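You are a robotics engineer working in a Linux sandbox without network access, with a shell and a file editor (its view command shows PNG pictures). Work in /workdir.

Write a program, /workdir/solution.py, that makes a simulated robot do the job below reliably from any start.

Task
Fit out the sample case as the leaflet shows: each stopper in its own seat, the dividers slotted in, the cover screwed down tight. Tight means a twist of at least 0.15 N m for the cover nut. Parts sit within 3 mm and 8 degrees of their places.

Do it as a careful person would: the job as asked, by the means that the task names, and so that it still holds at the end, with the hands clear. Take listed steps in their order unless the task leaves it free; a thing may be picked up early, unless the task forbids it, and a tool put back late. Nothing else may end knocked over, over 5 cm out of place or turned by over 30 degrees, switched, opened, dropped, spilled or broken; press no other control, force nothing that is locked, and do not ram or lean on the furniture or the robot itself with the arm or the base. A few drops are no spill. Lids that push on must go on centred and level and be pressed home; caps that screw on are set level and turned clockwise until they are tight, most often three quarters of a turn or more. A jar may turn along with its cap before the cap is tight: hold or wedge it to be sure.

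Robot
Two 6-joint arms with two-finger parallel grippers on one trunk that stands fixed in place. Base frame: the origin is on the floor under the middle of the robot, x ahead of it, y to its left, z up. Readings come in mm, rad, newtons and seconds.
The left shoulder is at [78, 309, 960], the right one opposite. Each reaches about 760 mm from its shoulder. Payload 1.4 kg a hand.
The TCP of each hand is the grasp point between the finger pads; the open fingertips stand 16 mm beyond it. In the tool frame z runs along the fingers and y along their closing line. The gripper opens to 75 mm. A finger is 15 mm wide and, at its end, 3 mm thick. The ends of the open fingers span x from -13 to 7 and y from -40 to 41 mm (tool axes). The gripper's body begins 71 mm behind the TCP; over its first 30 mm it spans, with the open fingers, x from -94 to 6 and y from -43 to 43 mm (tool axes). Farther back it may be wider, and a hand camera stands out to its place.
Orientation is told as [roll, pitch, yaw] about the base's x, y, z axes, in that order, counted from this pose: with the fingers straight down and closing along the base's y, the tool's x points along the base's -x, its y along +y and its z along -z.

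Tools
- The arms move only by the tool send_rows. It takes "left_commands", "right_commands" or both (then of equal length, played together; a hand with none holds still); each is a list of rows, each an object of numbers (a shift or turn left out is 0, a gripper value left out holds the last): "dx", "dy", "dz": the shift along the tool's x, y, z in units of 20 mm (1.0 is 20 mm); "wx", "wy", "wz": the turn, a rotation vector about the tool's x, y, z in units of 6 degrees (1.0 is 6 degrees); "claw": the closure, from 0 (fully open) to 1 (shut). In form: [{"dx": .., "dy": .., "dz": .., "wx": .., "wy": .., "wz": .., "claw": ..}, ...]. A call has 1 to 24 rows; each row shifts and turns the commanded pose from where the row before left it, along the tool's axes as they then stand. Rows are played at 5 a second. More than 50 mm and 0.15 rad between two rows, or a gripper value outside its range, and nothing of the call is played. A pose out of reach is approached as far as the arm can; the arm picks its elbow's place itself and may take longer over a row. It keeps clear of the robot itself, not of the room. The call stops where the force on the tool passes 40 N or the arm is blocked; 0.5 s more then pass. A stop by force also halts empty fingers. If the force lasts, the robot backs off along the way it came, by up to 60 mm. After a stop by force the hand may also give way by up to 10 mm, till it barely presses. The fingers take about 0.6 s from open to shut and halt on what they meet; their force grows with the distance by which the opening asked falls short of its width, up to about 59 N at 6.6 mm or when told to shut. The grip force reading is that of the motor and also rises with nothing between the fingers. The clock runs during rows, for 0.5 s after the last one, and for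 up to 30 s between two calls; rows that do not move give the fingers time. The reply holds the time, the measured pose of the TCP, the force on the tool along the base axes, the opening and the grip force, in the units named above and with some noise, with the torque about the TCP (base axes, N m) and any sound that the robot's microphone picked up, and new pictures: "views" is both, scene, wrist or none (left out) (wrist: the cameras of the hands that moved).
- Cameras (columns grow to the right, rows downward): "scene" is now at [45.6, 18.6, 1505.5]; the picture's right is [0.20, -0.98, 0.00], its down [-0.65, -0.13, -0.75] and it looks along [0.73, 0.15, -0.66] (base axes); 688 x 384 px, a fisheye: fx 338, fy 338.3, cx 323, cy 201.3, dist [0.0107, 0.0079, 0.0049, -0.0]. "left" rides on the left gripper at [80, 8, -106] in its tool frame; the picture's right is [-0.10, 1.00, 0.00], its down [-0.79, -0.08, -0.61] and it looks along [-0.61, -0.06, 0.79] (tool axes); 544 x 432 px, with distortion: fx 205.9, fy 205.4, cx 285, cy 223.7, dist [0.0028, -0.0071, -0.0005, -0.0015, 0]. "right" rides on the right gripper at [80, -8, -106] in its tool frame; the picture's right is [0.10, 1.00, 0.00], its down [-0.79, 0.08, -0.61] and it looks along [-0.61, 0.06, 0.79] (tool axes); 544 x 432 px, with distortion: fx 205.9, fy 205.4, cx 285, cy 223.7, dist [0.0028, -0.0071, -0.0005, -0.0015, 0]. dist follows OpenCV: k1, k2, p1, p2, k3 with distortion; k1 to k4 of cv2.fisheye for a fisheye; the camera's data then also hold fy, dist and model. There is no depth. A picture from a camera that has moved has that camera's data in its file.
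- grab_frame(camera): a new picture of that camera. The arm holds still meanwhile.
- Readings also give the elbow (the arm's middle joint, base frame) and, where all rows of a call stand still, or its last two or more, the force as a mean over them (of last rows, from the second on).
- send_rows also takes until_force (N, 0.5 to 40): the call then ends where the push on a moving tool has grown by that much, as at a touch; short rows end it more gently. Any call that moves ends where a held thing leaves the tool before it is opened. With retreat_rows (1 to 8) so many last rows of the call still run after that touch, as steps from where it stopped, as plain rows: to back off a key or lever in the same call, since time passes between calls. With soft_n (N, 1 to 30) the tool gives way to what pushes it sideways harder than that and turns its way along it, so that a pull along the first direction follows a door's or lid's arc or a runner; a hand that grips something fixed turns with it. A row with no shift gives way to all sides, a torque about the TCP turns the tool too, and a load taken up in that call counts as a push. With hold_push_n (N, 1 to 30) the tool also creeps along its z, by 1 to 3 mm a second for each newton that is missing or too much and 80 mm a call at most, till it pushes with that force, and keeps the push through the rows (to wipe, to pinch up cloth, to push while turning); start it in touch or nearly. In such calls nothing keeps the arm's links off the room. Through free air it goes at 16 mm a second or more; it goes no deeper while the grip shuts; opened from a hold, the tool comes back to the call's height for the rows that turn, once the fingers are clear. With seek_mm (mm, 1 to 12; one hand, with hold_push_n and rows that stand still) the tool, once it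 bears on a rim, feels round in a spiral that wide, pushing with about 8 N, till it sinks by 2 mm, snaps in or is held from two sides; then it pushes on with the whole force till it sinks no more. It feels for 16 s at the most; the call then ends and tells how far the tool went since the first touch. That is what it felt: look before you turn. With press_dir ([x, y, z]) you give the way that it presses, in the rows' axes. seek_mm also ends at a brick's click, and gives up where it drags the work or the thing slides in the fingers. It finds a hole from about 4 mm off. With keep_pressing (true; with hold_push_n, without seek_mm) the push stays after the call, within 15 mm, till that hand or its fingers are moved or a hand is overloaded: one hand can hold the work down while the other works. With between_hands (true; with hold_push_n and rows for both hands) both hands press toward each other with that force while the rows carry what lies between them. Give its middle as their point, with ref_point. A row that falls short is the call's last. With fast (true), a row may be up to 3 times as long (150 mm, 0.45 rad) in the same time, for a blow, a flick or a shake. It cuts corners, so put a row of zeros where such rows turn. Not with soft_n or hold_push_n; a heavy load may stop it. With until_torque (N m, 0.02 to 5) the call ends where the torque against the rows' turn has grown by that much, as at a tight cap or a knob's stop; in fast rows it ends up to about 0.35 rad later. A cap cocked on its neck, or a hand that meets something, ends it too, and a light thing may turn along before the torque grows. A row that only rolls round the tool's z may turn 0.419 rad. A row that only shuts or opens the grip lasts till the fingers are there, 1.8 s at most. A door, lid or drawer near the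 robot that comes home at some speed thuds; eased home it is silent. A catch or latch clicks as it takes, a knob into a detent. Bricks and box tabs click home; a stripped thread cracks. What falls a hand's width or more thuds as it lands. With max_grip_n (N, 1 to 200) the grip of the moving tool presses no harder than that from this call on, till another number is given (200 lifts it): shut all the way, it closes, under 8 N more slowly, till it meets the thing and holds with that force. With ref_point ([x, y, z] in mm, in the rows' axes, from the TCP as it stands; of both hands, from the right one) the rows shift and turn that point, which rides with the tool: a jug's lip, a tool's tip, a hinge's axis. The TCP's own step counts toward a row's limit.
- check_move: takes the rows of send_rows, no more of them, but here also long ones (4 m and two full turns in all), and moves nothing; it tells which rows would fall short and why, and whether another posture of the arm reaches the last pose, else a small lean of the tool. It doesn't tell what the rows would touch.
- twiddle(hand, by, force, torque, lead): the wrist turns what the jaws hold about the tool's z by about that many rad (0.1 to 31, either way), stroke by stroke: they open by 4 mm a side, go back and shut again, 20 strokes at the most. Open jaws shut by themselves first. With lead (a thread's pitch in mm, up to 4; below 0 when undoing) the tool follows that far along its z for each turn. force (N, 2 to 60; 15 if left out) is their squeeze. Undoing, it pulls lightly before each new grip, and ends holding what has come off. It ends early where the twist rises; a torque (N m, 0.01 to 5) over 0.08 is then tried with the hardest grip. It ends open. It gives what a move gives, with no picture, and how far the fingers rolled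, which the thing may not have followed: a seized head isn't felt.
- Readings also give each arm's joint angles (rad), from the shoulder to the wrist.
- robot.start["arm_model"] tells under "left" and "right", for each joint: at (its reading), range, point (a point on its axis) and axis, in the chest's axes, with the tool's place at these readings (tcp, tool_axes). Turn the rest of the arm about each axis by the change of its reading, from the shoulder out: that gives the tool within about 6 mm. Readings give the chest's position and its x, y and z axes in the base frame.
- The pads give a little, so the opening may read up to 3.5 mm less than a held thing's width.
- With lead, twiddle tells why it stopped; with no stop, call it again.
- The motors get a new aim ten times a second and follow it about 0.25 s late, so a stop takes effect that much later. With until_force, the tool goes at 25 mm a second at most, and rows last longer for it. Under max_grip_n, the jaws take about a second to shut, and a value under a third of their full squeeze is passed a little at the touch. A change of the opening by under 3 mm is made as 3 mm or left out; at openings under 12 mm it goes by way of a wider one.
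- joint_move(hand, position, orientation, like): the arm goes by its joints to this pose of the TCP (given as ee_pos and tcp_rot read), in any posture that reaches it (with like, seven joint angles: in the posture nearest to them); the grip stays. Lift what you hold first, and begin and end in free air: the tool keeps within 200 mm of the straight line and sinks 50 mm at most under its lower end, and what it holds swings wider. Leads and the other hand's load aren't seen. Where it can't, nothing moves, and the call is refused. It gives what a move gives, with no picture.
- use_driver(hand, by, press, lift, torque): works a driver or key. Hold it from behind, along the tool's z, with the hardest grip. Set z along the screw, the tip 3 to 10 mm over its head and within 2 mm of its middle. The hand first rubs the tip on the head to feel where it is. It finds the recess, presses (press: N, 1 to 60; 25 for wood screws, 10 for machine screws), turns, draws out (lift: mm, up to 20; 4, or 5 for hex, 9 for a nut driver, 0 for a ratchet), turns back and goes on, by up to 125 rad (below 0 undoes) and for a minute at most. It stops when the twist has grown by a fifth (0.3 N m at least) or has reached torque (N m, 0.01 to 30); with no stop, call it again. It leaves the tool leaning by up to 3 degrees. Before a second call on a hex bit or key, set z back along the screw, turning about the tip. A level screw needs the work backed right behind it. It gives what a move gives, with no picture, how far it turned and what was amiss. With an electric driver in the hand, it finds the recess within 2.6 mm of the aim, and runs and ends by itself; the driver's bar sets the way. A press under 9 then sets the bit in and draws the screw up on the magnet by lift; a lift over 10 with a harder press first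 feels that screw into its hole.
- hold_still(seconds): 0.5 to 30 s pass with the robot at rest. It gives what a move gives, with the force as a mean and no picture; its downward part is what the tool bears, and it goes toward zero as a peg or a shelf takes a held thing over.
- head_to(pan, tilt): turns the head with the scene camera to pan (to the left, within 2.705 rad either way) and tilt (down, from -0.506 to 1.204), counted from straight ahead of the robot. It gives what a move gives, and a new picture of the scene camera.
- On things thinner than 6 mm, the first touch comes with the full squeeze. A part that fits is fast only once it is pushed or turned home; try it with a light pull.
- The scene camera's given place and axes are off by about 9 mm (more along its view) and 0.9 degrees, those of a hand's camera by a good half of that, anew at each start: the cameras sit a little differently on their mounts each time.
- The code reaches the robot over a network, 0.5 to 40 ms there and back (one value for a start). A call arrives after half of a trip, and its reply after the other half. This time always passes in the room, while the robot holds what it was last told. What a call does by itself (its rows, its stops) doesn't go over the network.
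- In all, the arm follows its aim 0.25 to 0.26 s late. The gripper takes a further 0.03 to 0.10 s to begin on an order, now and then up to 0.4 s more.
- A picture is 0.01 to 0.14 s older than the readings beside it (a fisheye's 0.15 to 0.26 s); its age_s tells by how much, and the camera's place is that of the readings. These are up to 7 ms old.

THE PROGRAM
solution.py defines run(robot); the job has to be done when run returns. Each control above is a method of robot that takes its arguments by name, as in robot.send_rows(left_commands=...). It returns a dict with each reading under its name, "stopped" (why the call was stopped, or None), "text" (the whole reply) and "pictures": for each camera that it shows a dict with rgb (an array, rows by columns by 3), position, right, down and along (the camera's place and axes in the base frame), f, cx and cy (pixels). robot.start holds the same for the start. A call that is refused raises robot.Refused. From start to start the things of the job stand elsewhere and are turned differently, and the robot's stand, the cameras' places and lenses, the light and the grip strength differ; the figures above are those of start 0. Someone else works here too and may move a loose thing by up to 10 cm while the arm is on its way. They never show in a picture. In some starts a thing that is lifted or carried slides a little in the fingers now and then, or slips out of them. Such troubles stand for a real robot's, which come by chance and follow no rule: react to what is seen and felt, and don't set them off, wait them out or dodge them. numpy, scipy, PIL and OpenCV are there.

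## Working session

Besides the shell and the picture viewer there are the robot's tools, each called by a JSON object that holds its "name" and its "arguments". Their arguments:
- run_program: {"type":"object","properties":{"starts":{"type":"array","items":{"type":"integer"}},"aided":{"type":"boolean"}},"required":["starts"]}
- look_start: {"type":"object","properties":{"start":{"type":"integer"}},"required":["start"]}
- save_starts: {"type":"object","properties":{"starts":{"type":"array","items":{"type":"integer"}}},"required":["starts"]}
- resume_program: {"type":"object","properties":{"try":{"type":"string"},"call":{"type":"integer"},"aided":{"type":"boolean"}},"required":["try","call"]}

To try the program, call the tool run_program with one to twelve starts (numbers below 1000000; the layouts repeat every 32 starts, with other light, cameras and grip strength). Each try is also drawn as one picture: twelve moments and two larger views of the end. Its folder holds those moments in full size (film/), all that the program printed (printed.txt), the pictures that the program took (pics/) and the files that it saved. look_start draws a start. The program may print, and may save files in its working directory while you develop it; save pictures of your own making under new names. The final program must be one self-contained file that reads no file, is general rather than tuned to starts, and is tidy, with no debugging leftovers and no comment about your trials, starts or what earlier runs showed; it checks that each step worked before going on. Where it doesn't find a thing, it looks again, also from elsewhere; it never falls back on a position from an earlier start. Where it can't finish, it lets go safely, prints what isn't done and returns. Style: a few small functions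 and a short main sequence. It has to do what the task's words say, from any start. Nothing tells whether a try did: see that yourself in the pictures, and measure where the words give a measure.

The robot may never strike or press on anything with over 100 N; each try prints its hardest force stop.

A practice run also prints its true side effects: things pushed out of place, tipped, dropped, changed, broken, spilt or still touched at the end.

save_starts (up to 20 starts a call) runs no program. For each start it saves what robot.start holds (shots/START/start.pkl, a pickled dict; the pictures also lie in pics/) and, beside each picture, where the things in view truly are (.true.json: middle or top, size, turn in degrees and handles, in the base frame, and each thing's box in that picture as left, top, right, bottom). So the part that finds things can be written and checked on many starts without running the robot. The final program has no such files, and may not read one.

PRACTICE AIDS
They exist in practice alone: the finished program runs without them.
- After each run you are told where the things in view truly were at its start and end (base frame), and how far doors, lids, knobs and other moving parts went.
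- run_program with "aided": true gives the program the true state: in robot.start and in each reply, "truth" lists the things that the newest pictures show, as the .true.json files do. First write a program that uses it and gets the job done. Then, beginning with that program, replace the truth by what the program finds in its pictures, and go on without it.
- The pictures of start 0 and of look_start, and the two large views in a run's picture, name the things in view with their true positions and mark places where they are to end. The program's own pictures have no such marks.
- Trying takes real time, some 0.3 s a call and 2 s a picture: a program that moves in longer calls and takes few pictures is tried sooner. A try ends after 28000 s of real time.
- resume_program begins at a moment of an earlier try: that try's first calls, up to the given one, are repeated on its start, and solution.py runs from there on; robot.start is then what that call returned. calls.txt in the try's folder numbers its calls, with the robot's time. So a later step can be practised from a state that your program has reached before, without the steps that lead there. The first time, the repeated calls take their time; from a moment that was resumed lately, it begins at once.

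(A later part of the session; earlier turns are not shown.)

View /workdir/runs/064_start168/film.png

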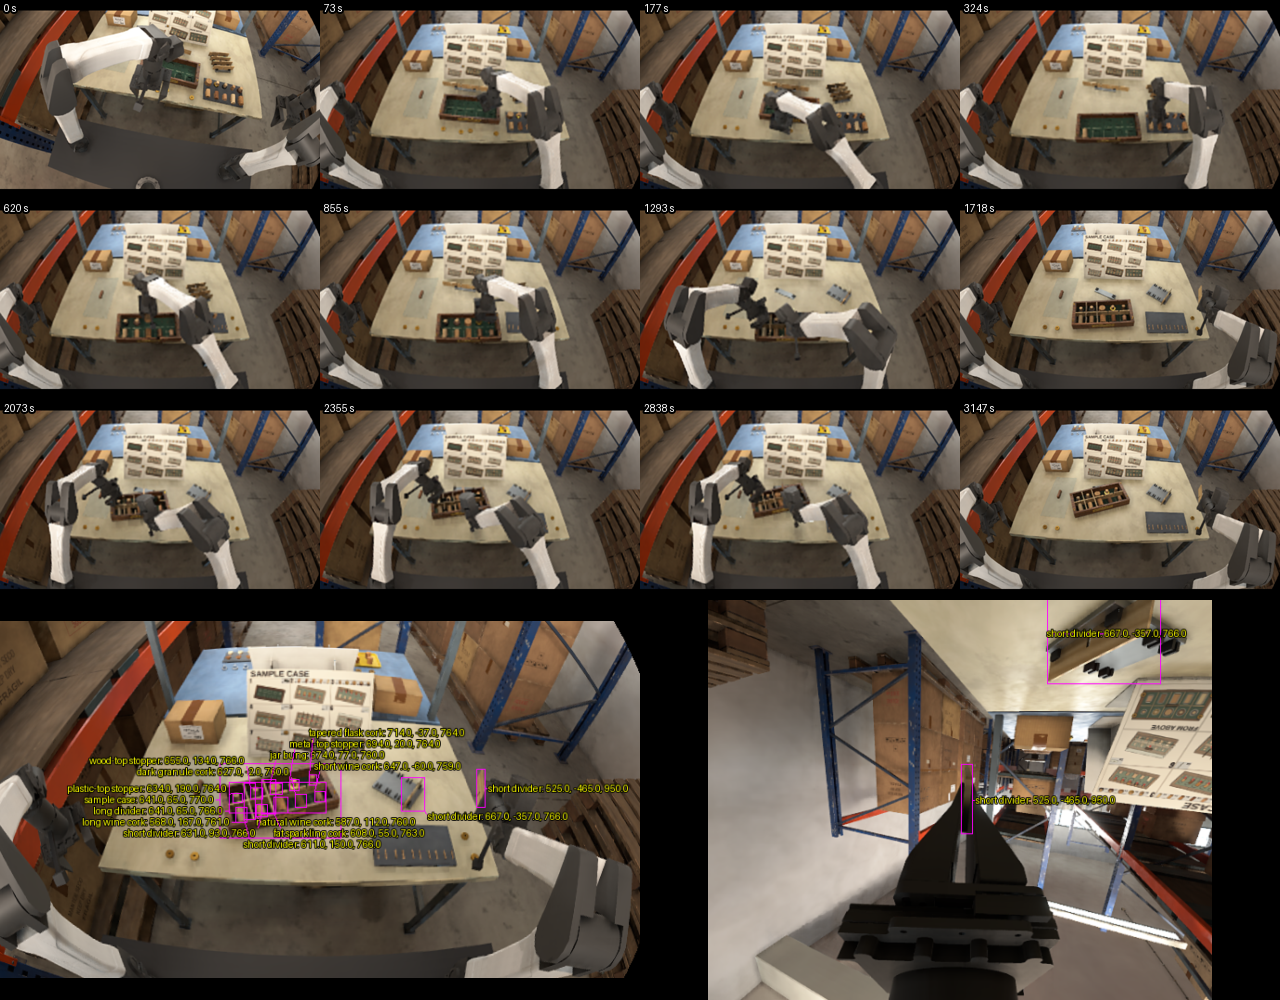

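```bash
cd /workdir && wc -l src/*.py && cat src/60_steps.py | sed -n 1,420p
```

```text
   123 src/10_arm.py
   366 src/20_vision.py
   153 src/30_models.py
   206 src/40_motion.py
   316 src/50_bench.py
   983 src/60_steps.py
  2147 total


# ---------------------------------------------------------------- taking, carrying and setting down

TIPS = np.array([[0, -12, 12.0], [0, 12, 12]])


def upright(thing):
    return flat(*thing.place, thing.yaw)


def square_to_pads(arm, plate):
    """The pads turn a divider until its faces, or else its edges, lie flat on them."""
    pivot, normal = frame(arm.pose[:3, 3]), plate.pose[:3, 0 if arm.opening < 20 else 2]
    about = np.cross(normal, arm.pose[:3, 1] * np.sign(arm.pose[:3, 1] @ normal))
    plate.at(pivot @ frame(R=turn(about / np.sinc(np.arcsin(norm(about)) / np.pi))) @ inv(pivot) @ plate.pose)


def pull_lightly(arm, thing):
    """Makes sure that a gripped part comes away by itself."""
    start, opening = arm.pose, arm.opening
    arm.glide(arm.above(start, 24), step=5)
    log(" pulled", arm.height(start, TIPS), arm.opening - opening)  # DEV
    if arm.height(start, TIPS) < 12 or arm.opening < opening - 4:
        arm.glide(start, step=5)
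        let_go(arm, thing, None, opening - arm.opening)
        raise Trouble(f"the {thing.name} doesn't come away cleanly")


def take(bench, arm, thing, hand, force, spare=14, width=None):
    """Grips a thing, with the hand in that pose relative to where the thing is thought to be."""
    stand, width = lambda: thing.pose if thing.play is None else upright(thing), width or thing.width
    goal = lambda grip=inv(stand()) @ hand: stand() @ grip
    within = 1.0 if thing in bench.small_things else 2.2
    if not bench.holder(thing):
        bench.other(arm).rest()
    arm.jaws(width + spare)
    for _ in range(4):
        arm.travel(arm.above(goal(), 35), max(CLEAR, goal()[2, 3] + 45))
        if bench.observe(arm, thing, 3) < 10:
            break
    arm.glide(arm.above(goal(), 25), arm.above(goal(), 8))
    for _ in range(3):
        if bench.observe(arm, thing) > 8 * within:
            raise Trouble(f"the {thing.name} is being moved")
        if arm.landing(goal(), TIPS, [1])[1] < 1.5 * within and abs(arm.height(goal(), TIPS)) < 0.6 + within:
            break
        arm.poise(goal(), TIPS, within, tilt=2)
    if arm.height(goal(), TIPS) > 4 + within:
        raise Trouble(f"the fingers don't get down to the {thing.name}")
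    if thing in bench.dividers and not thing.base:
        arm.lower(goal(), TIPS, 4)
    arm.jaws(0, force)
    log(" shut", (inv(goal()) @ arm.pose)[:3, 3]) if norm((goal() - arm.pose)[:3, 3]) > 3 else None  # DEV
    arm.relax()
    log(" gripped", arm.opening, (inv(goal()) @ arm.pose)[:3, 3])  # DEV
    if not (2 if thing in bench.dividers else width - 4.5) < arm.opening < width + 2:
        raise Trouble(f"the fingers didn't get the {thing.name}")
    if thing in bench.dividers:
        square_to_pads(arm, thing)
    thing.at(moved(thing.pose, -put(inv(arm.pose) @ thing.pose, thing.middle)[1] * arm.pose[:3, 1]))
    if thing not in bench.dividers:
        bench.align(arm.view(), arm, {thing: thing.doubt(1)}, sway=STEADY)
    if thing.on(arm.hand).astray and thing in bench.small_things:
        pull_lightly(arm, thing)
    thing.astray = False


def let_go(arm, thing, base, spare=12):
    arm.relax()
    arm.jaws(arm.opening + spare)
    thing.on(base)


def bare_table(bench, view, area):
    like, expected, _ = likeness(view, bench.things, area)
    return (like[..., 0] > 0.45) & (expected == 0)


def bare_places(bench, arm, aside=0):
    """Bare places where the arm reaches straight down, at least that far to its side of the table. The best comes first."""
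    area = grid((450, -(310 + aside / 2) * arm.sign), (120, 310 - aside / 2), 4, TABLE)
    bare = np.pad(np.uint8(bare_table(bench, bench.scene(), area)), 1)
    room = 4 * cv2.distanceTransform(bare, cv2.DIST_L2, 5)[1:-1, 1:-1]
    beyond = 0.3 * np.maximum(norm(area - arm.base, axis=2) - 510, 0) + np.maximum(area[..., 1] + 105 - LEFTMOST, 0)
    worth, places = np.minimum(room, 60) - beyond - 0.01 * np.abs(area[..., 1]), []
    log(" bare", room.ravel()[worth.argmax()], area.reshape(-1, 3)[worth.argmax()])  # DEV
    while not places or len(places) < 3 and worth.max() > 40:
        places.append(frame(area.reshape(-1, 3)[worth.argmax()]))
        worth[norm(area - places[-1][:3, 3], axis=2) < 70] = 0
    return places


def spare_places(bench, arm, thing):
    """Where a thing can wait. A nut that has strayed to the other arm is passed back by way of the cover."""
    if thing in bench.dividers:
        return [bench.case.pose @ flat(131, (thing.half - 151.5) * arm.sign, 0, 90 - 90 * arm.sign)]
    if thing in bench.nuts and bench.cover.base and arm is not nut_arm(bench, thing) and askew(thing, thing.pose) < 20:
        return [bench.case.pose @ flat(-15, 75 * arm.sign, WALL + SHEET)]
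    if thing in bench.stoppers and arm is bench.right:
        vacant = [t.home for t in bench.stoppers if t is thing or t.round and thing.round and t.base is bench.case]
        return [bench.tray.pose @ moved(min(vacant, key=lambda T: T[1, 3]), (-25 * thing.round, 0, 0)), *bare_places(bench, arm)]
    return [thing.home] if thing is bench.cover else bare_places(bench, arm)


def askew(thing, pose):
    """By how many degrees a thing in that pose is tipped out of its proper stance."""
    return np.degrees(abs(np.arcsin(np.clip(pose[2, :3] @ thing.axis, -1, 1)) - np.arcsin(thing.axis[2])))


def unrest(thing, pose):
    """What speaks against letting go of a thing in that pose: it should come to rest properly, or else on its side."""
    return np.interp(askew(thing, pose), (0, 45, 90, 135, 180), (0, 20, 12, 42, 36))


def rest_pose(bench, arm, thing, places):
    """The best pose, at one of the places, in which the hand can set down what it holds."""
    def worth(rank, T):
        total = bench.ease(arm, T @ inv(thing.local), arm.opening + 12, thing) - unrest(thing, T) - 3 * min(rank, 1)
        if 45 < askew(thing, T) < 135 and total > -50:      # it has to be taken once more, with the fingers leaning far back
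            along = T[:3, :3] @ thing.axis
            again = tips_at(put(T, thing.middle) - 6 * UP, heading(along), -38)
            return total + along[0] + np.interp(bench.ease(arm, again, thing.width + 10, thing), (0, 6, 12), (-12, -3, 0))
        return total - 20 * (not thing.round) * abs(T[:3, 0] @ places[rank][:3, 1])

    ways = [thing.resting((tool(UP, side, lean) @ thing.local)[:3, :3]) for side in range(0, 360, 10) for lean in range(-40, 47, 3)]
    return max(((rank, moved(T, place[:3, 3])) for rank, place in enumerate(places) for T in ways), key=lambda way: worth(*way))[1]


def toppling_pose(arm, plate, place):
    """The pose in which a divider is let go to lie flat; if it is held by its faces, it is to fall toward the robot."""
    lean, by_faces = np.degrees(np.arcsin(plate.local[2, 1] * -np.sign(plate.local[0, 1]))), arm.opening < 20
    R = turn((0, -0.25 * by_faces, 0)) @ (place @ tool(UP, 90, np.clip(lean, 0, 44)) @ plate.local)[:3, :3]
    return moved(plate.resting(R), place[:3, 3] + (16 * by_faces, 0, 0))


def lowest_way(bench, arm, thing, goal):
    """The least height at which the hand and what it holds pass well over everything."""
    points = np.vstack([hand_points(round(arm.opening)), put(thing.local, thing.corners)])
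    for clear in np.arange(TABLE + 38, CLEAR, 8):
        ends = arm.raised(arm.pose, clear), arm.raised(goal, clear)
        swept = np.vstack([put(between(*ends, share), points) for share in np.linspace(0, 1, 40)])
        if min(t.gap(swept) for t in bench.things[1:] if t is not thing) > 15:
            return clear
    return CLEAR


def set_down(bench, arm, thing, places):
    pose = rest_pose(bench, arm, thing, places) if thing in bench.small_things else \
        toppling_pose(arm, thing, places[0]) if thing in bench.dividers else places[0]
    goal, ground = pose @ inv(thing.local), put(pose, thing.corners)[:, 2].min()
    log(" down", goal[:3, 2], askew(thing, goal @ thing.local), lowest_way(bench, arm, thing, arm.lifted(goal, 12)) - TABLE)  # DEV
    arm.travel(arm.lifted(goal, 12), lowest_way(bench, arm, thing, arm.lifted(goal, 12)), step=20)
    arm.lower(goal, TIPS, 2)
    let_go(arm, thing, None, max(12, 36 - arm.opening))
    thing.at(moved(thing.pose, (ground - put(thing.pose, thing.corners)[:, 2].min()) * UP))
    if askew(thing, thing.pose) < 25:
        thing.at(flat(*thing.place[:2], ground, thing.yaw))
    arm.glide(arm.above(arm.pose, 25), step=5)


def carry(bench, arm, thing, *poses, **options):
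    """Moves a held thing through poses in the case."""
    arm.glide(*(bench.case.pose @ T @ inv(thing.local) for T in poses), **options)


def bring(bench, arm, thing, pose, clear=CLEAR):
    """Brings a held thing to a pose over the case, and looks at the case from there."""
    for _ in range(3):
        arm.travel(bench.case.pose @ pose @ inv(thing.local), clear)
        if bench.observe(arm, bench.case, 3) < 15:
            return


def heights(thing, marks):
    """How high above the case's floor the marks on a thing are."""
    return put(thing.pose, marks)[:, 2] - TABLE - FLOOR


def aim(bench, arm, thing, goal, marks, within, helper=None):
    """Poises a held thing over a pose in the case, so that lowering lands its marks there."""
    for first in (True, False, False, False):
        before, seen = thing.local, 0
        if thing is not bench.cover:
            seen = bench.observe_held(arm, thing, view := arm.view())
            bench.observe(arm, bench.case, 1, view)
        if helper and (first or not seen):
            seen += bench.observe_across(helper, thing)
        if not seen or norm((thing.local - before)[:3, 3]) > (25 if helper else 7):
            thing.astray = thing in bench.dividers
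            raise Trouble(f"the {thing.name} has slid in the fingers")
        hand, points = bench.case.pose @ goal @ inv(thing.local), put(thing.local, marks)
        if arm.landing(hand, points, [1])[1] < within and 2 < arm.height(hand, points) < 9:
            break
        arm.poise(hand, points, 0.7 * within, 6)
    return hand, points


def enter(bench, arm, thing, seat, marks, depth, within, rest=0.0, helper=None):
    """Lowers a held thing straight into its seat, down to the height where it is to be let go."""
    for shift in 2 * within * np.array([(0, 0), (0, 1), (0, -1), (1, 0), (-1, 0), (1, 1), (-1, -1), (1, -1), (-1, 1)]):
        carry(bench, arm, thing, moved(seat, (*shift, depth + 10)))
        height = arm.lower(*aim(bench, arm, thing, moved(seat, (*shift, depth)), marks, within, helper), 6)
        log(" entered", height)  # DEV
        if height < -1:
            carry(bench, arm, thing, moved(seat, (rest - 2) * UP), step=5)
            log(" seated", (inv(bench.case.pose @ seat) @ thing.pose)[:3, 3])  # DEV
            if thing.place[2] - TABLE - seat[2, 3] < rest + max(2, depth / 3):
                return
    raise Trouble(f"the {thing.name} doesn't go into its place")


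def press_on(bench, arm, thing, hand, force):
    """Presses with shut fingers on a part in the case. Tells how high they stay above that hand pose."""
    goal = lambda grip=inv(bench.case.pose) @ hand: bench.case.pose @ grip
    bench.other(arm).rest()
    arm.travel(arm.above(goal(), 18), TABLE + 80)
    arm.jaws(0, 5)
    bench.observe(arm, bench.case)
    if thing.match < 0.25:
        thing.on(None)
        raise Trouble(f"the {thing.name} isn't in its place")
    arm.poise(goal(), TIPS, 1.2, 8, tilt=3)
    arm.lower(goal(), TIPS, 2)
    arm.press(force, goal()[:3, 3])
    height = arm.height(goal(), TIPS)
    log(" pressed", height, thing.match)  # DEV
    arm.relax()
    arm.glide(arm.above(goal(), 25), step=5)
    return height


def tipped(toe, height, ahead, tip, aside=0.0):
    """A shift up and toward the toe, with a tip about the toe that raises the heel, and a swing of the heel (mm)."""
    way, length = toe / norm(toe), 2 * norm(toe)
    return frame(toe + height * UP + ahead * way, turn((tip * np.cross(UP, way) + aside * UP) / length)) @ frame(-toe)


# ---------------------------------------------------------------- stoppers and nuts that lie awkwardly

def odd_grips(thing):
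    """Hand poses for a small thing however it lies, across it or by its ends, each with the width that it meets."""
    along, lowest = thing.pose[:3, :3] @ thing.axis, put(thing.pose, thing.corners)[:, 2].min()
    ways = [(thing.bodies[-1].middle, side, thing.width) for side in range(0, 360, 20 if abs(along[2]) > 0.98 else 180)]
    ways += [(thing.middle, side, np.ptp(thing.corners @ thing.axis)) for side in (90, -90) if abs(along[2]) < 0.3]
    for (point, side, width), lean, deep in product(ways, range(-38, 43, 5), (6, 3.5)):
        point, slant = np.maximum(put(thing.pose, point), (-np.inf, -np.inf, lowest + 7.5)), np.radians(abs(lean))
        yield tool(point, heading(along) + side, lean) @ frame((0, 0, (deep - 5.5 * np.sin(slant)) / np.cos(slant) - 16)), width, deep


def odd_grip(bench, thing, urge):
    """The arm, hand pose and width by which a small thing can best be set straight, or None.
    The greater the urge, the more an awkward grip that does so is preferred to an easy one that only moves it."""
    def worth(arm, hand, width, deep):
        ends = (tool(UP, 0, lean) @ inv(hand) @ thing.pose for lean in range(-22, 45, 6))
        merit = 1.2 * deep + (width == thing.width) + 2 * (thing in bench.nuts and arm is nut_arm(bench, thing))
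        merit -= 6 * sum(hand[:3, 2] @ failed[:3, 2] > 0.9 for failed in thing.failed_grips)
        return bench.ease(arm, hand, width + 10, thing) + merit - urge * min(unrest(thing, T) for T in ends)

    options = [(arm, *grip) for grip in odd_grips(thing) if bench.gap(grip[0], grip[1] + 10, thing) > -0.5
               for arm in bench.arms if arm.room(grip[0]) > 0.06]
    return options and max(options, key=lambda option: worth(*option))[:3]


def rake_free(bench, thing):
    """Drags a part out of a tight spot, or nearer, with the fingertips on its top."""
    arm, points, long = bench.nearest(thing.place), put(thing.pose, thing.corners), thing in bench.dividers
    top = np.r_[thing.centre[:2], points[:, 2].max()]
    if long:
        face(arm, thing)
        top = put(thing.pose, (0, 22 - thing.half, 18.5 + 16 * thing.pose[2, 2])) + 2 * UP
    space = lambda shift: sum(min(t.gap(points + k * shift + BOX * UP) for t in bench.things[1:] if t is not thing) for k in (0.3, 0.6, 1))
    shift = max(((25 + 35 * long) * T[:3, 0] for T in turns(range(0, 360, 15))),
                key=lambda shift: min(space(shift), 30) - 0.2 * max(norm(top + shift - arm.base), 520))
    hands = [arm.over(top, lean, roll, 16) for lean in (0, 20, 40) for roll in range(-90, 91, 30)]
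    hand = bench.roomiest(arm, [T for T in hands if arm.room(moved(T, shift)) > 0] or hands, 8, thing)
    log("rake", arm.side, top, shift)  # DEV
    bench.other(arm).rest()
    arm.jaws(8)
    arm.travel(arm.lifted(hand, 15))
    arm.poise(hand, TIPS, 2, 10, tilt=3)
    arm.lower(hand, TIPS, 4)
    arm.glide(moved(arm.pose, shift), step=4, push=1)
    thing.at(moved(thing.pose, shift))


def take_small(bench, thing, plan, force, spare):
    """Takes a stopper or a nut as planned. While there is no plan, it is set down afresh, or dragged to where that can be done."""
    for urge in (1, 1.5, 2, 3, 3, 3):
        if askew(thing, thing.pose) < 20 and (way := plan(bench, thing)):
            return take(bench, way[0], thing, way[1], force, spare)
        if way := odd_grip(bench, thing, urge):
            log("straighten", way[0].side, way[1][:3, 2], way[2], askew(thing, thing.pose))  # DEV
            places = spare_places(bench, way[0], thing)
            thing.failed_grips.append(way[1])
            take(bench, way[0], thing, way[1], force, 10, way[2])
            thing.failed_grips.clear()
            set_down(bench, way[0], thing, places)
        else:
            rake_free(bench, thing)
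        bench.look_again(thing)
    raise Trouble(f"the {thing.name} can't be set straight")


# ---------------------------------------------------------------- bringing the case within reach, and back

def nut_arm(bench, nut):
    return bench.arms[bench.nuts.index(nut) // 2]


def nut_grip(bench, nut, most=44):
    """The nut's arm and a hand pose for it that leans no more than it has to, or None."""
    arm = nut_arm(bench, nut)
    toward = heading(nut.place - arm.base) - nut.yaw
    hands = [nut.pose @ tips_at(3 * UP, toward + side, lean) for side in (0, 20, -20, 40, -40, 60, -60, 80, -80) for lean in range(0, most + 1, 4)]
    hand = max(hands, key=lambda T: bench.ease(arm, T, 42, nut) - 20 * T[2, 2])
    return (arm, hand) if arm.room(hand) > 0.05 and bench.gap(hand, 42, nut) > 0.5 else None


def park_nut(bench, nut):
    """Sets a nut aside, at the side of the arm that is to screw it on."""
    places = bare_places(bench, nut_arm(bench, nut), 220)
    take_small(bench, nut, nut_grip, 15, 17)
    set_down(bench, nut_arm(bench, nut), nut, places[:1])


def shove_case(bench, goal, way, hooks, opening):
    """Slides the case ahead (way 1) or back (way -1) with both fingers, set on it in one of these hand poses."""
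    case = bench.case
    behind = lambda hook, height: moved(hook, (-14 * way, 0, height))
    room = lambda hook, arm: min(0.25, *(arm.room(T @ behind(hook, 60)) for T in (case.pose, goal)))
    short = lambda: way * (goal[0, 3] - case.place[0])
    hook, arm = max(product(hooks, bench.arms), key=lambda option: room(*option))
    bench.other(arm).rest()
    arm.jaws(opening)
    for _ in range(3):
        arm.travel(case.pose @ behind(hook, 50))
        if bench.observe(arm, case, 3) < 10:
            break
    arm.glide(case.pose @ behind(hook, 0))
    target = goal
    for _ in range(3):
        if short() < 6:
            break
        arm.glide(target @ hook, step=8, push=max(way, 0))
        pushed = arm.pose @ inv(hook)
        case.at(flat(*pushed[:2, 3], TABLE, heading(pushed[:3, 0])))
        bench.observe(arm, case, 5)
        log("case", case.place, case.yaw, arm.side, hook[:3, 2], pushed[:3, 3])  # DEV
        target = moved(target, (way * short(), 0, 0))
    arm.glide(case.pose @ behind(hook, 0), arm.above(case.pose @ behind(hook, 0), 60))
    if short() > 15:
        raise Trouble("the case doesn't slide")


def draw_case(bench):
    """Draws the case by its front wall to where both hands reach its studs straight down, between the tray and the cover."""
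    area = grid((400, 0), (120, 160), 4, TABLE)
    edge = area[(bare_table(bench, bench.scene(), area).mean(1) > 0.5).argmax(), 0, 0]
    right, left = (put(t.pose, t.corners)[:, 1] for t in (bench.tray, bench.cover))
    log("edge", edge, right.max(), left.min())  # DEV
    bench.working_place = flat(np.clip(edge + 50, 432, 446), np.clip((right.max() + left.min()) / 2, -8, 8), TABLE)
    hooks = [tips_at((26 * np.tan(np.radians(lean)) - 64.5, 0, 20), 0, lean) for lean in range(30, 46, 3)]
    shove_case(bench, bench.working_place, -1, hooks, 75)


def return_case(bench):
    """Pushes the closed case back: first by its handle, until there is room for the hand in front of it."""
    case = bench.case
    if case.place[0] < 450:
        shove_case(bench, case.pose @ flat(472 - case.place[0], 0, 0), 1, [tips_at((-16, 0, WALL + 8), 0, 36)], 26)
    shove_case(bench, moved(case.home, (-22, 0, 0)), 1, [tips_at((-90, 0, 20), 0, lean) for lean in range(30, 46, 3)], 75)


# ---------------------------------------------------------------- the stoppers

def stopper_grip(bench, stopper):
    """An arm and a hand pose that leave room both where the stopper is and at its seat, or None."""
    sides = range(-80, 81, 20) if stopper.round else [0, 180]
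    here, options = stopper.pose @ flat(0, 0, 0, -stopper.yaw * stopper.round), []
    for arm, lean in product(bench.arms, range(4, 37, 4)):
        grips = [tips_at((0, 0, stopper.hold), side, lean) for side in sides]
        pick, place = (np.array([bench.ease(arm, T @ G, stopper.width + spare, stopper) for G in grips]) - 0.01 * np.abs(sides)
                       for T, spare in ((here, 14), (bench.case.pose @ moved(stopper.seat, 3 * UP), 8)))
        options.append((pick.max() + place.max() - 0.12 * lean, arm, here @ grips[pick.argmax()]))
    worth, arm, hand = max(options, key=lambda option: option[0])
    log(stopper.name, arm.side, worth, hand[:3, 2], arm.reply["t"])  # DEV
    return (arm, hand) if worth > -20 and bench.gap(hand, stopper.width + 14, stopper) > 0.5 else None


def edge_into_ring(bench, arm, stopper, seat):
    """Sets the stopper's edge into the ring, draws it against the ring's wall and lays it level."""
    radius = stopper.corners[:, 0].max()
    toes, tip = [put(flat(0, 0, 0, yaw), (radius, 0, 0)) for yaw in range(0, 360, 30)], 0.32 * radius
    hand = lambda toe: bench.case.pose @ seat @ tipped(toe, 0, 0, tip) @ inv(stopper.local)
    toe = max(toes, key=lambda toe: bench.ease(arm, hand(toe), stopper.width, stopper) + 0.05 * (hand(toe) @ arm.eye)[2, 3])
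    for _ in range(4):
        carry(bench, arm, stopper, seat @ tipped(toe, RING + 10, -2.5, tip))
        arm.lower(*aim(bench, arm, stopper, seat @ tipped(toe, RING, -2.5, tip), [toe], 1.0), 4)
        carry(bench, arm, stopper, seat @ tipped(toe, 0, 3, tip), step=1.5, push=1)
        log(" drawn", (inv(bench.case.pose @ seat) @ stopper.pose)[:3, 3], heights(stopper, [toe]))  # DEV
        for aside in (0, 3, -3):
            carry(bench, arm, stopper, seat @ frame(np.cross(UP, toe) * aside / radius) @ tipped(toe, -2, 2, 0), step=5, push=1)
            log(" level", (inv(bench.case.pose @ seat) @ stopper.pose)[:3, 3])  # DEV
            if heights(stopper, [(0, 0, 0)])[0] < 1.5:
                return arm.press(3, stopper.place)
    raise Trouble(f"the {stopper.name} doesn't go into its ring")


def seat_stopper(bench, stopper):
    take_small(bench, stopper, stopper_grip, 10, 14)
    arm = bench.holder(stopper)
    seats = [stopper.seat @ T for T in turns(range(0, 360, 10 if stopper.round else 180))]
    hand = lambda seat: bench.case.pose @ seat @ inv(stopper.local)
    seat = max(seats, key=lambda T: bench.ease(arm, hand(T), stopper.width + 8, stopper) - 0.01 * abs(heading(-hand(T)[:3, 0])))
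    bring(bench, arm, stopper, moved(seat, 45 * UP))
    if stopper.round:
        edge_into_ring(bench, arm, stopper, seat)
    else:
        enter(bench, arm, stopper, seat, [(x, 0, 0) for x in (-20, 20)], BOX, 0.8, max(BOX - stopper.hold, 0))
```

```bash
cd /workdir && sed -n 1,12p runs/064_start168/calls.txt | cut -c1-300; awk 'NR>1000 && NR<1030' runs/064_start168/calls.txt | cut -c1-260; ls runs/064_start168/pics | sed -n 1,10p
```

```text
1 0.8 s joint_move
2 1.5 s joint_move
3 2.8 s head_to
4 3.6 s joint_move
5 7.3 s send_rows
6 8.1 s joint_move
7 10.4 s send_rows
8 10.4 s grab_frame
9 12.1 s send_rows
10 12.8 s joint_move
11 16.4 s send_rows
12 16.4 s grab_frame
1001 1318.0 s send_rows
1002 1318.0 s grab_frame
1003 1319.9 s send_rows
1004 1321.4 s send_rows
1005 1323.0 s send_rows
1006 1324.9 s send_rows
1007 1326.5 s send_rows
1008 1328.6 s send_rows
1009 1328.6 s grab_frame
1010 1328.9 s grab_frame
1011 1332.3 s send_rows
1012 1332.4 s grab_frame
1013 1332.7 s grab_frame
1014 1334.5 s send_rows
1015 1334.5 s grab_frame
1016 1334.9 s grab_frame
1017 1336.3 s send_rows
1018 1337.5 s send_rows
1019 1338.6 s send_rows
1020 1338.6 s grab_frame
1021 1340.5 s send_rows
1022 1341.9 s send_rows
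1023 1343.6 s send_rows
1024 1345.8 s send_rows
1025 1348.5 s send_rows
1026 1350.5 s send_rows
1027 1351.8 s send_rows
1028 1354.1 s send_rows
1029 1355.9 s send_rows
000_left.json
000_left.png
000_right.json
000_right.png
000_scene.json
000_scene.png
003_scene.json
003_scene.png
009_scene.json
009_scene.png
```

```bash
cd /workdir && sed -n 420,700p src/60_steps.py
```

```text
        enter(bench, arm, stopper, seat, [(x, 0, 0) for x in (-20, 20)], BOX, 0.8, max(BOX - stopper.hold, 0))
    let_go(arm, stopper, bench.case, 8)
    arm.glide(arm.above(arm.pose, 25), step=5)
    return arm


def off_seat(bench, stopper):
    return put(inv(bench.case.pose @ stopper.seat), stopper.centre) - stopper.middle


def in_seat(bench, stopper, within):
    log(" off seat", off_seat(bench, stopper), askew(stopper, stopper.pose))  # DEV
    return norm(off_seat(bench, stopper)) < within and askew(stopper, stopper.pose) < 5.5


def inspect(bench, arm, stopper):
    """Looks at a stopper in its seat from two sides, so that a slant shows."""
    bench.other(arm).rest()
    arm.jaws(40)
    views = []
    for roll in sorted((-70, 70), key=lambda roll: roll * arm.q[5]):
        arm.travel(arm.over(stopper.on(bench.case, stopper.seat).place + 85 * UP, 5, roll), TABLE + 85)
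        views.append(arm.view())
    bench.observe(arm, bench.case, view=views[1])
    bench.align(views[0], None, {}, bench.group(bench.case), spread(2, 0.4), widths=[1], good=FAIR)
    for _ in range(2):
        if not bench.align(Views(views), None, {stopper: spread(1, 6 - 6 * stopper.spin)}, sway=STEADY, widths=[1]):
            raise Trouble(f"the {stopper.name} isn't in its seat")
    log(" inspected", stopper.match, stopper.seen, askew(stopper, stopper.pose))  # DEV


def put_stopper(bench, stopper, within=2.1):
    """Seats a stopper, unless it sits already, and looks whether it does. One that jams in its ring is pressed home."""
    arm = bench.right if in_seat(bench, stopper, within) else seat_stopper(bench, stopper)
    if stopper.astray:      # it has just been seen in its seat from three sides
        stopper.on(bench.case).astray = False
    else:
        inspect(bench, arm, stopper)
    for force in (14, 20, 23):
        if stopper.round and (askew(stopper, stopper.pose) > 3.5 or off_seat(bench, stopper)[2] > 1.3):
            arm, top = bench.nearest(stopper.place), np.r_[stopper.centre[:2], TABLE + FLOOR + stopper.corners[:, 2].max()]
            press_on(bench, arm, stopper, arm.over(top, ahead=16), force)
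            inspect(bench, arm, stopper)
    if not in_seat(bench, stopper, within):
        raise Trouble(f"the {stopper.name} doesn't sit right")


def check_stopper(bench, stopper):
    put_stopper(bench, stopper, 2.9)


# ---------------------------------------------------------------- the dividers
# A divider can only be gripped squarely if its plane passes near the shoulder, so its rack is turned for that.
# Its heel is the end at the hand, its toe the other one.

def face(arm, plate):
    """Makes the plate's nearer end its heel. Tells which way along its x leads away from the arm."""
    plate.local = plate.local @ flat(0, 0, 0, 180 * (put(inv(plate.pose), arm.base)[1] > 0))
    return -np.sign(put(inv(plate.pose), arm.base)[0])


def heel_grip(plate, lean, slant=0):
    return tips_at((0, -plate.hold, 23), 90 + slant, lean)


def square_grip(bench, arm, plate, rack_pose=None):
    """A grip near the heel of a divider in its rack, or None. Its clips let it tilt a little toward the arm.
    For a pose that the rack is yet to be given, some reach is kept in hand."""
    pose = upright(plate) if rack_pose is None else rack_pose @ inv(plate.base.pose) @ upright(plate)
    away = -np.sign(put(inv(pose), arm.base)[0])
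    for lean, tilt in product(range(30, 53 if rack_pose is None else 47, 2), (0, 0.06)):
        grip = frame(R=turn((0, -away * tilt * (lean > 40), 0))) @ heel_grip(plate, lean)
        if arm.room(pose @ grip) > min(0.3, 1.45 - lean / 40) and bench.gap(pose @ grip, 18, plate.base) > 3:
            return grip
    return None


def astride(bench, arm, plate, grip, opening):
    """Lowers the open fingers to both sides of a divider."""
    bench.other(arm).rest()
    arm.jaws(opening)
    arm.travel(arm.lifted(upright(plate) @ grip, 28))
    if bench.observe(arm, plate) > 25:
        raise Trouble(f"the {plate.name} is being moved")
    arm.poise(upright(plate) @ grip, TIPS, 2, 22, tilt=3)
    arm.lower(upright(plate) @ grip, TIPS)


def swing(plate, yaw):
    """A turn of the long divider and its rack about the point that stays when its heel is moved."""
    pivot = upright(plate) @ flat(0, 40, 0)
    return pivot @ flat(0, 0, 0, yaw) @ inv(pivot)


def plan_hook(bench, arm, plate):
    """How to draw the long divider within reach with one pad behind its top edge: cost, grip, opening and shift."""
    away, pose = face(arm, plate), upright(plate)
    needed = next((yaw for yaw in range(50) if square_grip(bench, arm, plate, swing(plate, -away * yaw) @ plate.base.pose) is not None), 50)
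    shift = put(swing(plate, -away * min(needed + 3, 20)) @ pose, (0, -130, 0)) - put(pose, (0, -130, 0))
    wedge = lambda slant, lean, _: np.degrees(np.arctan(np.tan(np.radians(lean)) * np.sin(np.radians(slant))))
    others = [t for t in bench.things if t is not plate]
    ways = sorted(product(range(15, 80, 5), range(36, 61, 3), range(15, 76, 15)), key=lambda way: max(wedge(*way), 30) + 0.1 * way[2])
    for depth, (slant, lean, roll), opening in product((12, 10, 8), ways, (30, 42)):
        grip = tool((5 * away, -130, 37), 90 - away * slant, lean, away * roll) \
            @ frame((-5.5, away * opening / 2, depth / np.cos(np.radians(lean)) - 16))
        if arm.room(pose @ grip) > 0.06:
            points = put(pose @ grip, hand_points(opening))
            if min(t.gap(np.vstack([points, points + shift])) for t in others) > 7 \
                    and plate.gap(points) > 0 and plate.gap(points + 6 * away * pose[:3, 0]) > 1:
                return wedge(slant, lean, roll) + 2 * needed - 10 * depth, grip, opening, shift - 5 * away * pose[:3, 0]
    return np.inf, None, 0, None


def draw_long_rack(bench, arm):
    """Draws one end of the long divider toward the robot, until a hand can take it."""
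    plate, rack = bench.long_divider, bench.long_rack
    bench.other(arm).rest()
    for _ in range(6):
        away = face(arm, plate)
        arm.jaws(75)
        arm.travel(arm.over(put(plate.pose, (-60 * away, -60, 85)), 25))
        bench.observe(arm, plate, 6)
        rack.home = rack.pose if rack.home is None else rack.home
        log(" rack", plate.base.place, plate.base.yaw, plate.local[:3, 3], np.degrees(angle(plate.local)))  # DEV
        if square_grip(bench, arm, plate, rack.pose) is not None:
            return
        _, grip, opening, shift = plan_hook(bench, arm, plate)
        if grip is None:
            break
        log("hook", arm.side, grip[:3, 2], opening, shift)  # DEV
        astride(bench, arm, plate, grip, opening)
        arm.glide(moved(arm.pose, shift), step=3, push=0.5)
        rack.at(swing(plate, -away * np.degrees((norm(shift) - 5) / 170)) @ rack.pose)
        arm.glide(arm.lifted(arm.pose, 35), step=6)
    raise Trouble("the long divider stays out of reach")


def turn_back(bench, rack):
    """Pushes on a clip of an empty rack until the rack is turned about as it was."""
    arm = min(bench.arms, key=lambda arm: norm(put(rack.pose, rack.clips) - arm.base, axis=1).min())
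    bench.other(arm).rest()
    tips = lambda clip, way, mm: arm.over(put(rack.pose, clip + mm * way + 11 * UP), 30, 70, ahead=16)
    for _ in range(5):
        off = heading((inv(rack.pose) @ rack.home)[:3, 0])
        log(" off home", off, rack.place - rack.home[:3, 3])  # DEV
        lever = lambda clip, way: np.sign(off) * np.cross(clip, way)[2]
        if abs(off) < 20:
            return
        pushes = [push for push in product(rack.clips, np.vstack([np.eye(3)[:2], -np.eye(3)[:2]])) if lever(*push) > 40]
        clip, way = min(pushes, key=lambda push: norm(put(rack.pose, push[0]) - arm.base) + push[0] @ push[1])
        behind = (rack.corners[:, :2] ** 2).sum(1).max() / lever(clip, way)
        goal = lambda yaw: tips(clip, way, np.radians(yaw) * (behind + lever(clip, way)) - 13)
        yaw = next((yaw for yaw in np.arange(min(abs(off) - 11, 15), 3, -1) if arm.room(goal(yaw)) > 0.03), 0)
        if not yaw:
            break
        arm.jaws(10)
        arm.travel(arm.lifted(tips(clip, way, -28), 25))
        bench.observe(arm, rack, 3)
        arm.poise(tips(clip, way, -28), TIPS, 3, 15, tilt=4)
        arm.lower(tips(clip, way, -28), TIPS)
        back, pivot = arm.lifted(tips(clip, way, -24), 45), frame(np.sign(off) * behind * np.cross(UP, way))
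        arm.glide(goal(yaw), step=4)
        rack.at(rack.pose @ pivot @ flat(0, 0, 0, np.sign(off) * yaw) @ inv(pivot))
        arm.glide(back)
        bench.observe(arm, rack, 6)
    if abs(off) > 28:
        raise Trouble(f"the {rack.name} stays turned")


def slide_rack(arm, rack, goal):
    """Slides the short rack toward a pose, as far as the arm reaches, by the divider in the fingers."""
    hold = inv(rack.pose) @ arm.pose
    way = [rack.pose] + list(takewhile(lambda T: arm.room(T @ hold) > 0.05, (between(rack.pose, goal, k / 20) for k in range(1, 21))))
    arm.glide(*(T @ hold for T in way[::-4][::-1]), step=5)
    arm.relax()
    rack.at(way[-1])
    log(" slid", len(way), goal[:3, 3], heading(goal[:3, 0]))  # DEV


def turn_rack(bench, arm, plate, goal):
    """Brings the short rack toward a pose, by one of its dividers. The jaws first turn it square to them."""
    rack, away = plate.base, face(arm, plate)
    forks = ((heel_grip(plate, 46, -away * slant), slant) for slant in range(0, 60, 2))
    grip, slant = next((G, slant) for G, slant in forks if arm.room(upright(plate) @ G) > 0.12 or slant == 58)
    log("fork", slant, rack.place, rack.yaw)  # DEV
    astride(bench, arm, plate, moved(grip, (6 * away * np.sin(np.radians(slant)), 0, 2)),
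            20 * np.tan(np.radians(slant)) + 18 / np.cos(np.radians(slant)))
    pivot = frame(put(plate.pose, (0, -plate.hold, 0)))
    arm.jaws(0, 30)
    rack.at(pivot @ flat(0, 0, 0, -away * slant) @ inv(pivot) @ rack.pose)
    with suppress(Trouble):
        bench.observe(arm, plate, 5)
    log(" turned", rack.place, rack.yaw, arm.opening, plate.local[:3, 3])  # DEV
    slide_rack(arm, rack, goal)
    arm.jaws(20)
    arm.glide(arm.lifted(arm.pose, 45))
    view = arm.view()
    bench.observe(arm, plate, 4, view)
    bench.align(view, arm, {plate: 4 * plate.play}, sway=STEADY, widths=[1], good=plate.match)
    log(" dragged", rack.place, rack.yaw, plate.local[:3, 3])  # DEV


def handy_place(bench, arm, rack, plates):
    """The pose nearest to the rack's home, clear of the other things, in which its dividers are within reach."""
    away, others = face(arm, plates[0]), [t for t in bench.things[1:] if not t.rides(rack)]
    outline = grid((0, 0), (72, 72), 8, 4).reshape(-1, 3)
    moves = [m for m in product(range(0, 84, 3), range(-30, 1, 10), range(-30, 31, 10)) if np.hypot(*m[1:]) < 33]
    for yaw, x, y in sorted(moves, key=lambda m: max(m[0], 12) + 0.12 * len(plates) * np.hypot(*m[1:])):
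        pose = moved(rack.home @ flat(0, 0, 0, -away * yaw), (x, y, 0))
        if all(square_grip(bench, arm, p, moved(pose, (3 * len(plates) - 3, 0, 0))) is not None for p in plates[::-1]) \
                and min(t.gap(put(pose, outline)) for t in others) > 2:
            return pose
    raise Trouble("there is no room to turn the short rack")


def unrack(bench, plate):
    """Takes a divider out of its rack. Of the short ones the farthest comes first, and the last one slides the rack back."""
    rack, arm, plates = plate.base, bench.right, bench.group(plate.base)[1:]
    if rack is bench.long_rack:
        arm = min(bench.arms, key=lambda arm: plan_hook(bench, arm, plate)[0])
        draw_long_rack(bench, arm)
    rack.home = rack.pose if rack.home is None else rack.home
    for each in plates:
        face(arm, each)
    for _ in range(3):
        if rack is bench.short_rack and square_grip(bench, arm, plate) is None:
            turn_rack(bench, arm, plates[0], handy_place(bench, arm, rack, plates))
    grip, homeward = square_grip(bench, arm, plate), rack is bench.short_rack and len(plates) == 1
    if grip is None:
        raise Trouble(f"the {plate.name} is out of reach")
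    log(plate.name, arm.side, grip[:3, 2], arm.room(upright(plate) @ grip), arm.reply["t"])  # DEV
    goal = handy_place(bench, arm, rack, plates) if homeward else None
    take(bench, arm, plate, upright(plate) @ grip, 200)
    if homeward:
        slide_rack(arm, rack, goal)
    lifted, way = arm.lifted(arm.pose, 22), -plate.pose[:3, 1] if plates[1:] else -np.eye(3)[0]
    free = takewhile(lambda T: bench.gap(T, 4, rack) > 8 and arm.room(T) > 0.05, (moved(lifted, mm * (way + UP / 9)) for mm in range(10, 141, 10)))
    arm.glide(lifted, step=4)
    arm.glide([lifted, *free][-1])


def loose_grips(plate):
    """Hand poses from above, across a divider however it lies, each with the width that it meets and its merit."""
    best, depths = (plate.hold, (5, 13)) if abs(plate.pose[2, 2]) > 0.84 else (46, (5, 13, 37))
    for end, back in product((1, -1), (16, 46, plate.hold)):
        section, along = put(plate.pose, [(0, -end * back, z) for z in np.linspace(0, 37, 38)]), heading(end * plate.pose[:3, 1])
        low, high = section[:, 2].min(), section[:, 2].max()
        for z, slant, lean in product({max(high - depth, low - 0.5) for depth in depths}, range(-36, 37, 12), range(16, 53, 4)):
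            part, skew = section[section[:, 2] > z], np.radians(abs(slant))
            width = (norm((part[0] - part[-1])[:2]) + 4) / np.cos(skew) + 15 * np.tan(skew)
            merit = (low - z) / 4 - abs(back - best) / 6 - abs(slant) / 4 - abs(lean - 34) / 8
            yield tips_at(np.r_[part.mean(0)[:2], z], along + slant, lean), width, merit


def hand_over(bench, giver, plate):
    """Holds a divider, gripped by its edges, upright for the other hand to take by its faces, if there is room for both."""
    taker, grip = bench.other(giver), heel_grip(plate, 40)
    plate.local = plate.local @ flat(0, 0, 0, 180 * (inv(plate.local)[1, 3] < 0))
    places = [bench.case.pose @ flat(x, 0, 160, 90 - 90 * taker.sign + yaw) for x in (100, 120, 140) for yaw in (0, 10, -10, 20, -20)]
    room = lambda place, flip: min(giver.room(place @ flip @ inv(plate.local)), taker.room(place @ grip) - 0.2)
    place, flip = max(product(places, (np.eye(4), frame(2 * plate.middle, DOWN))), key=lambda way: room(*way))
    apart = giver.hand.gap(put(plate.pose @ flip @ grip, hand_points(26)))
    log(" meeting", room(place, flip), apart, flip[2, 2], inv(plate.local)[:3, 3])  # DEV
    if room(place, flip) > 0.05 and apart > 15:
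        giver.travel(place @ flip @ inv(plate.local), CLEAR + 50, step=25)
        bench.observe_held(giver, plate)
        take(bench, taker, plate, plate.pose @ flip @ grip, 200, 22)
        giver.jaws(62)
        giver.follow(np.clip(giver.line([giver.pose @ frame((0, 0, -60))], 8), LOW, HIGH))
        giver.rest()


def recover(bench, plate):
    """Gets a fallen divider back into a proper grip: it is laid flat, taken by its edges and handed over."""
    for _ in range(8):
        ways = [(bench.ease(arm, hand, width + 11, plate) + merit, arm, hand, width) for hand, width, merit in loose_grips(plate)
                for arm in bench.arms if arm.room(hand) > 0.1 and bench.gap(hand, width + 11, plate) > 0]
        if ways:
            _, arm, hand, width = max(ways, key=lambda way: way[0])
            log("loose", arm.side, (inv(plate.pose) @ hand)[:3, 2:].T.ravel(), width)  # DEV
            take(bench, arm, plate, hand, 40, 11, width)
```

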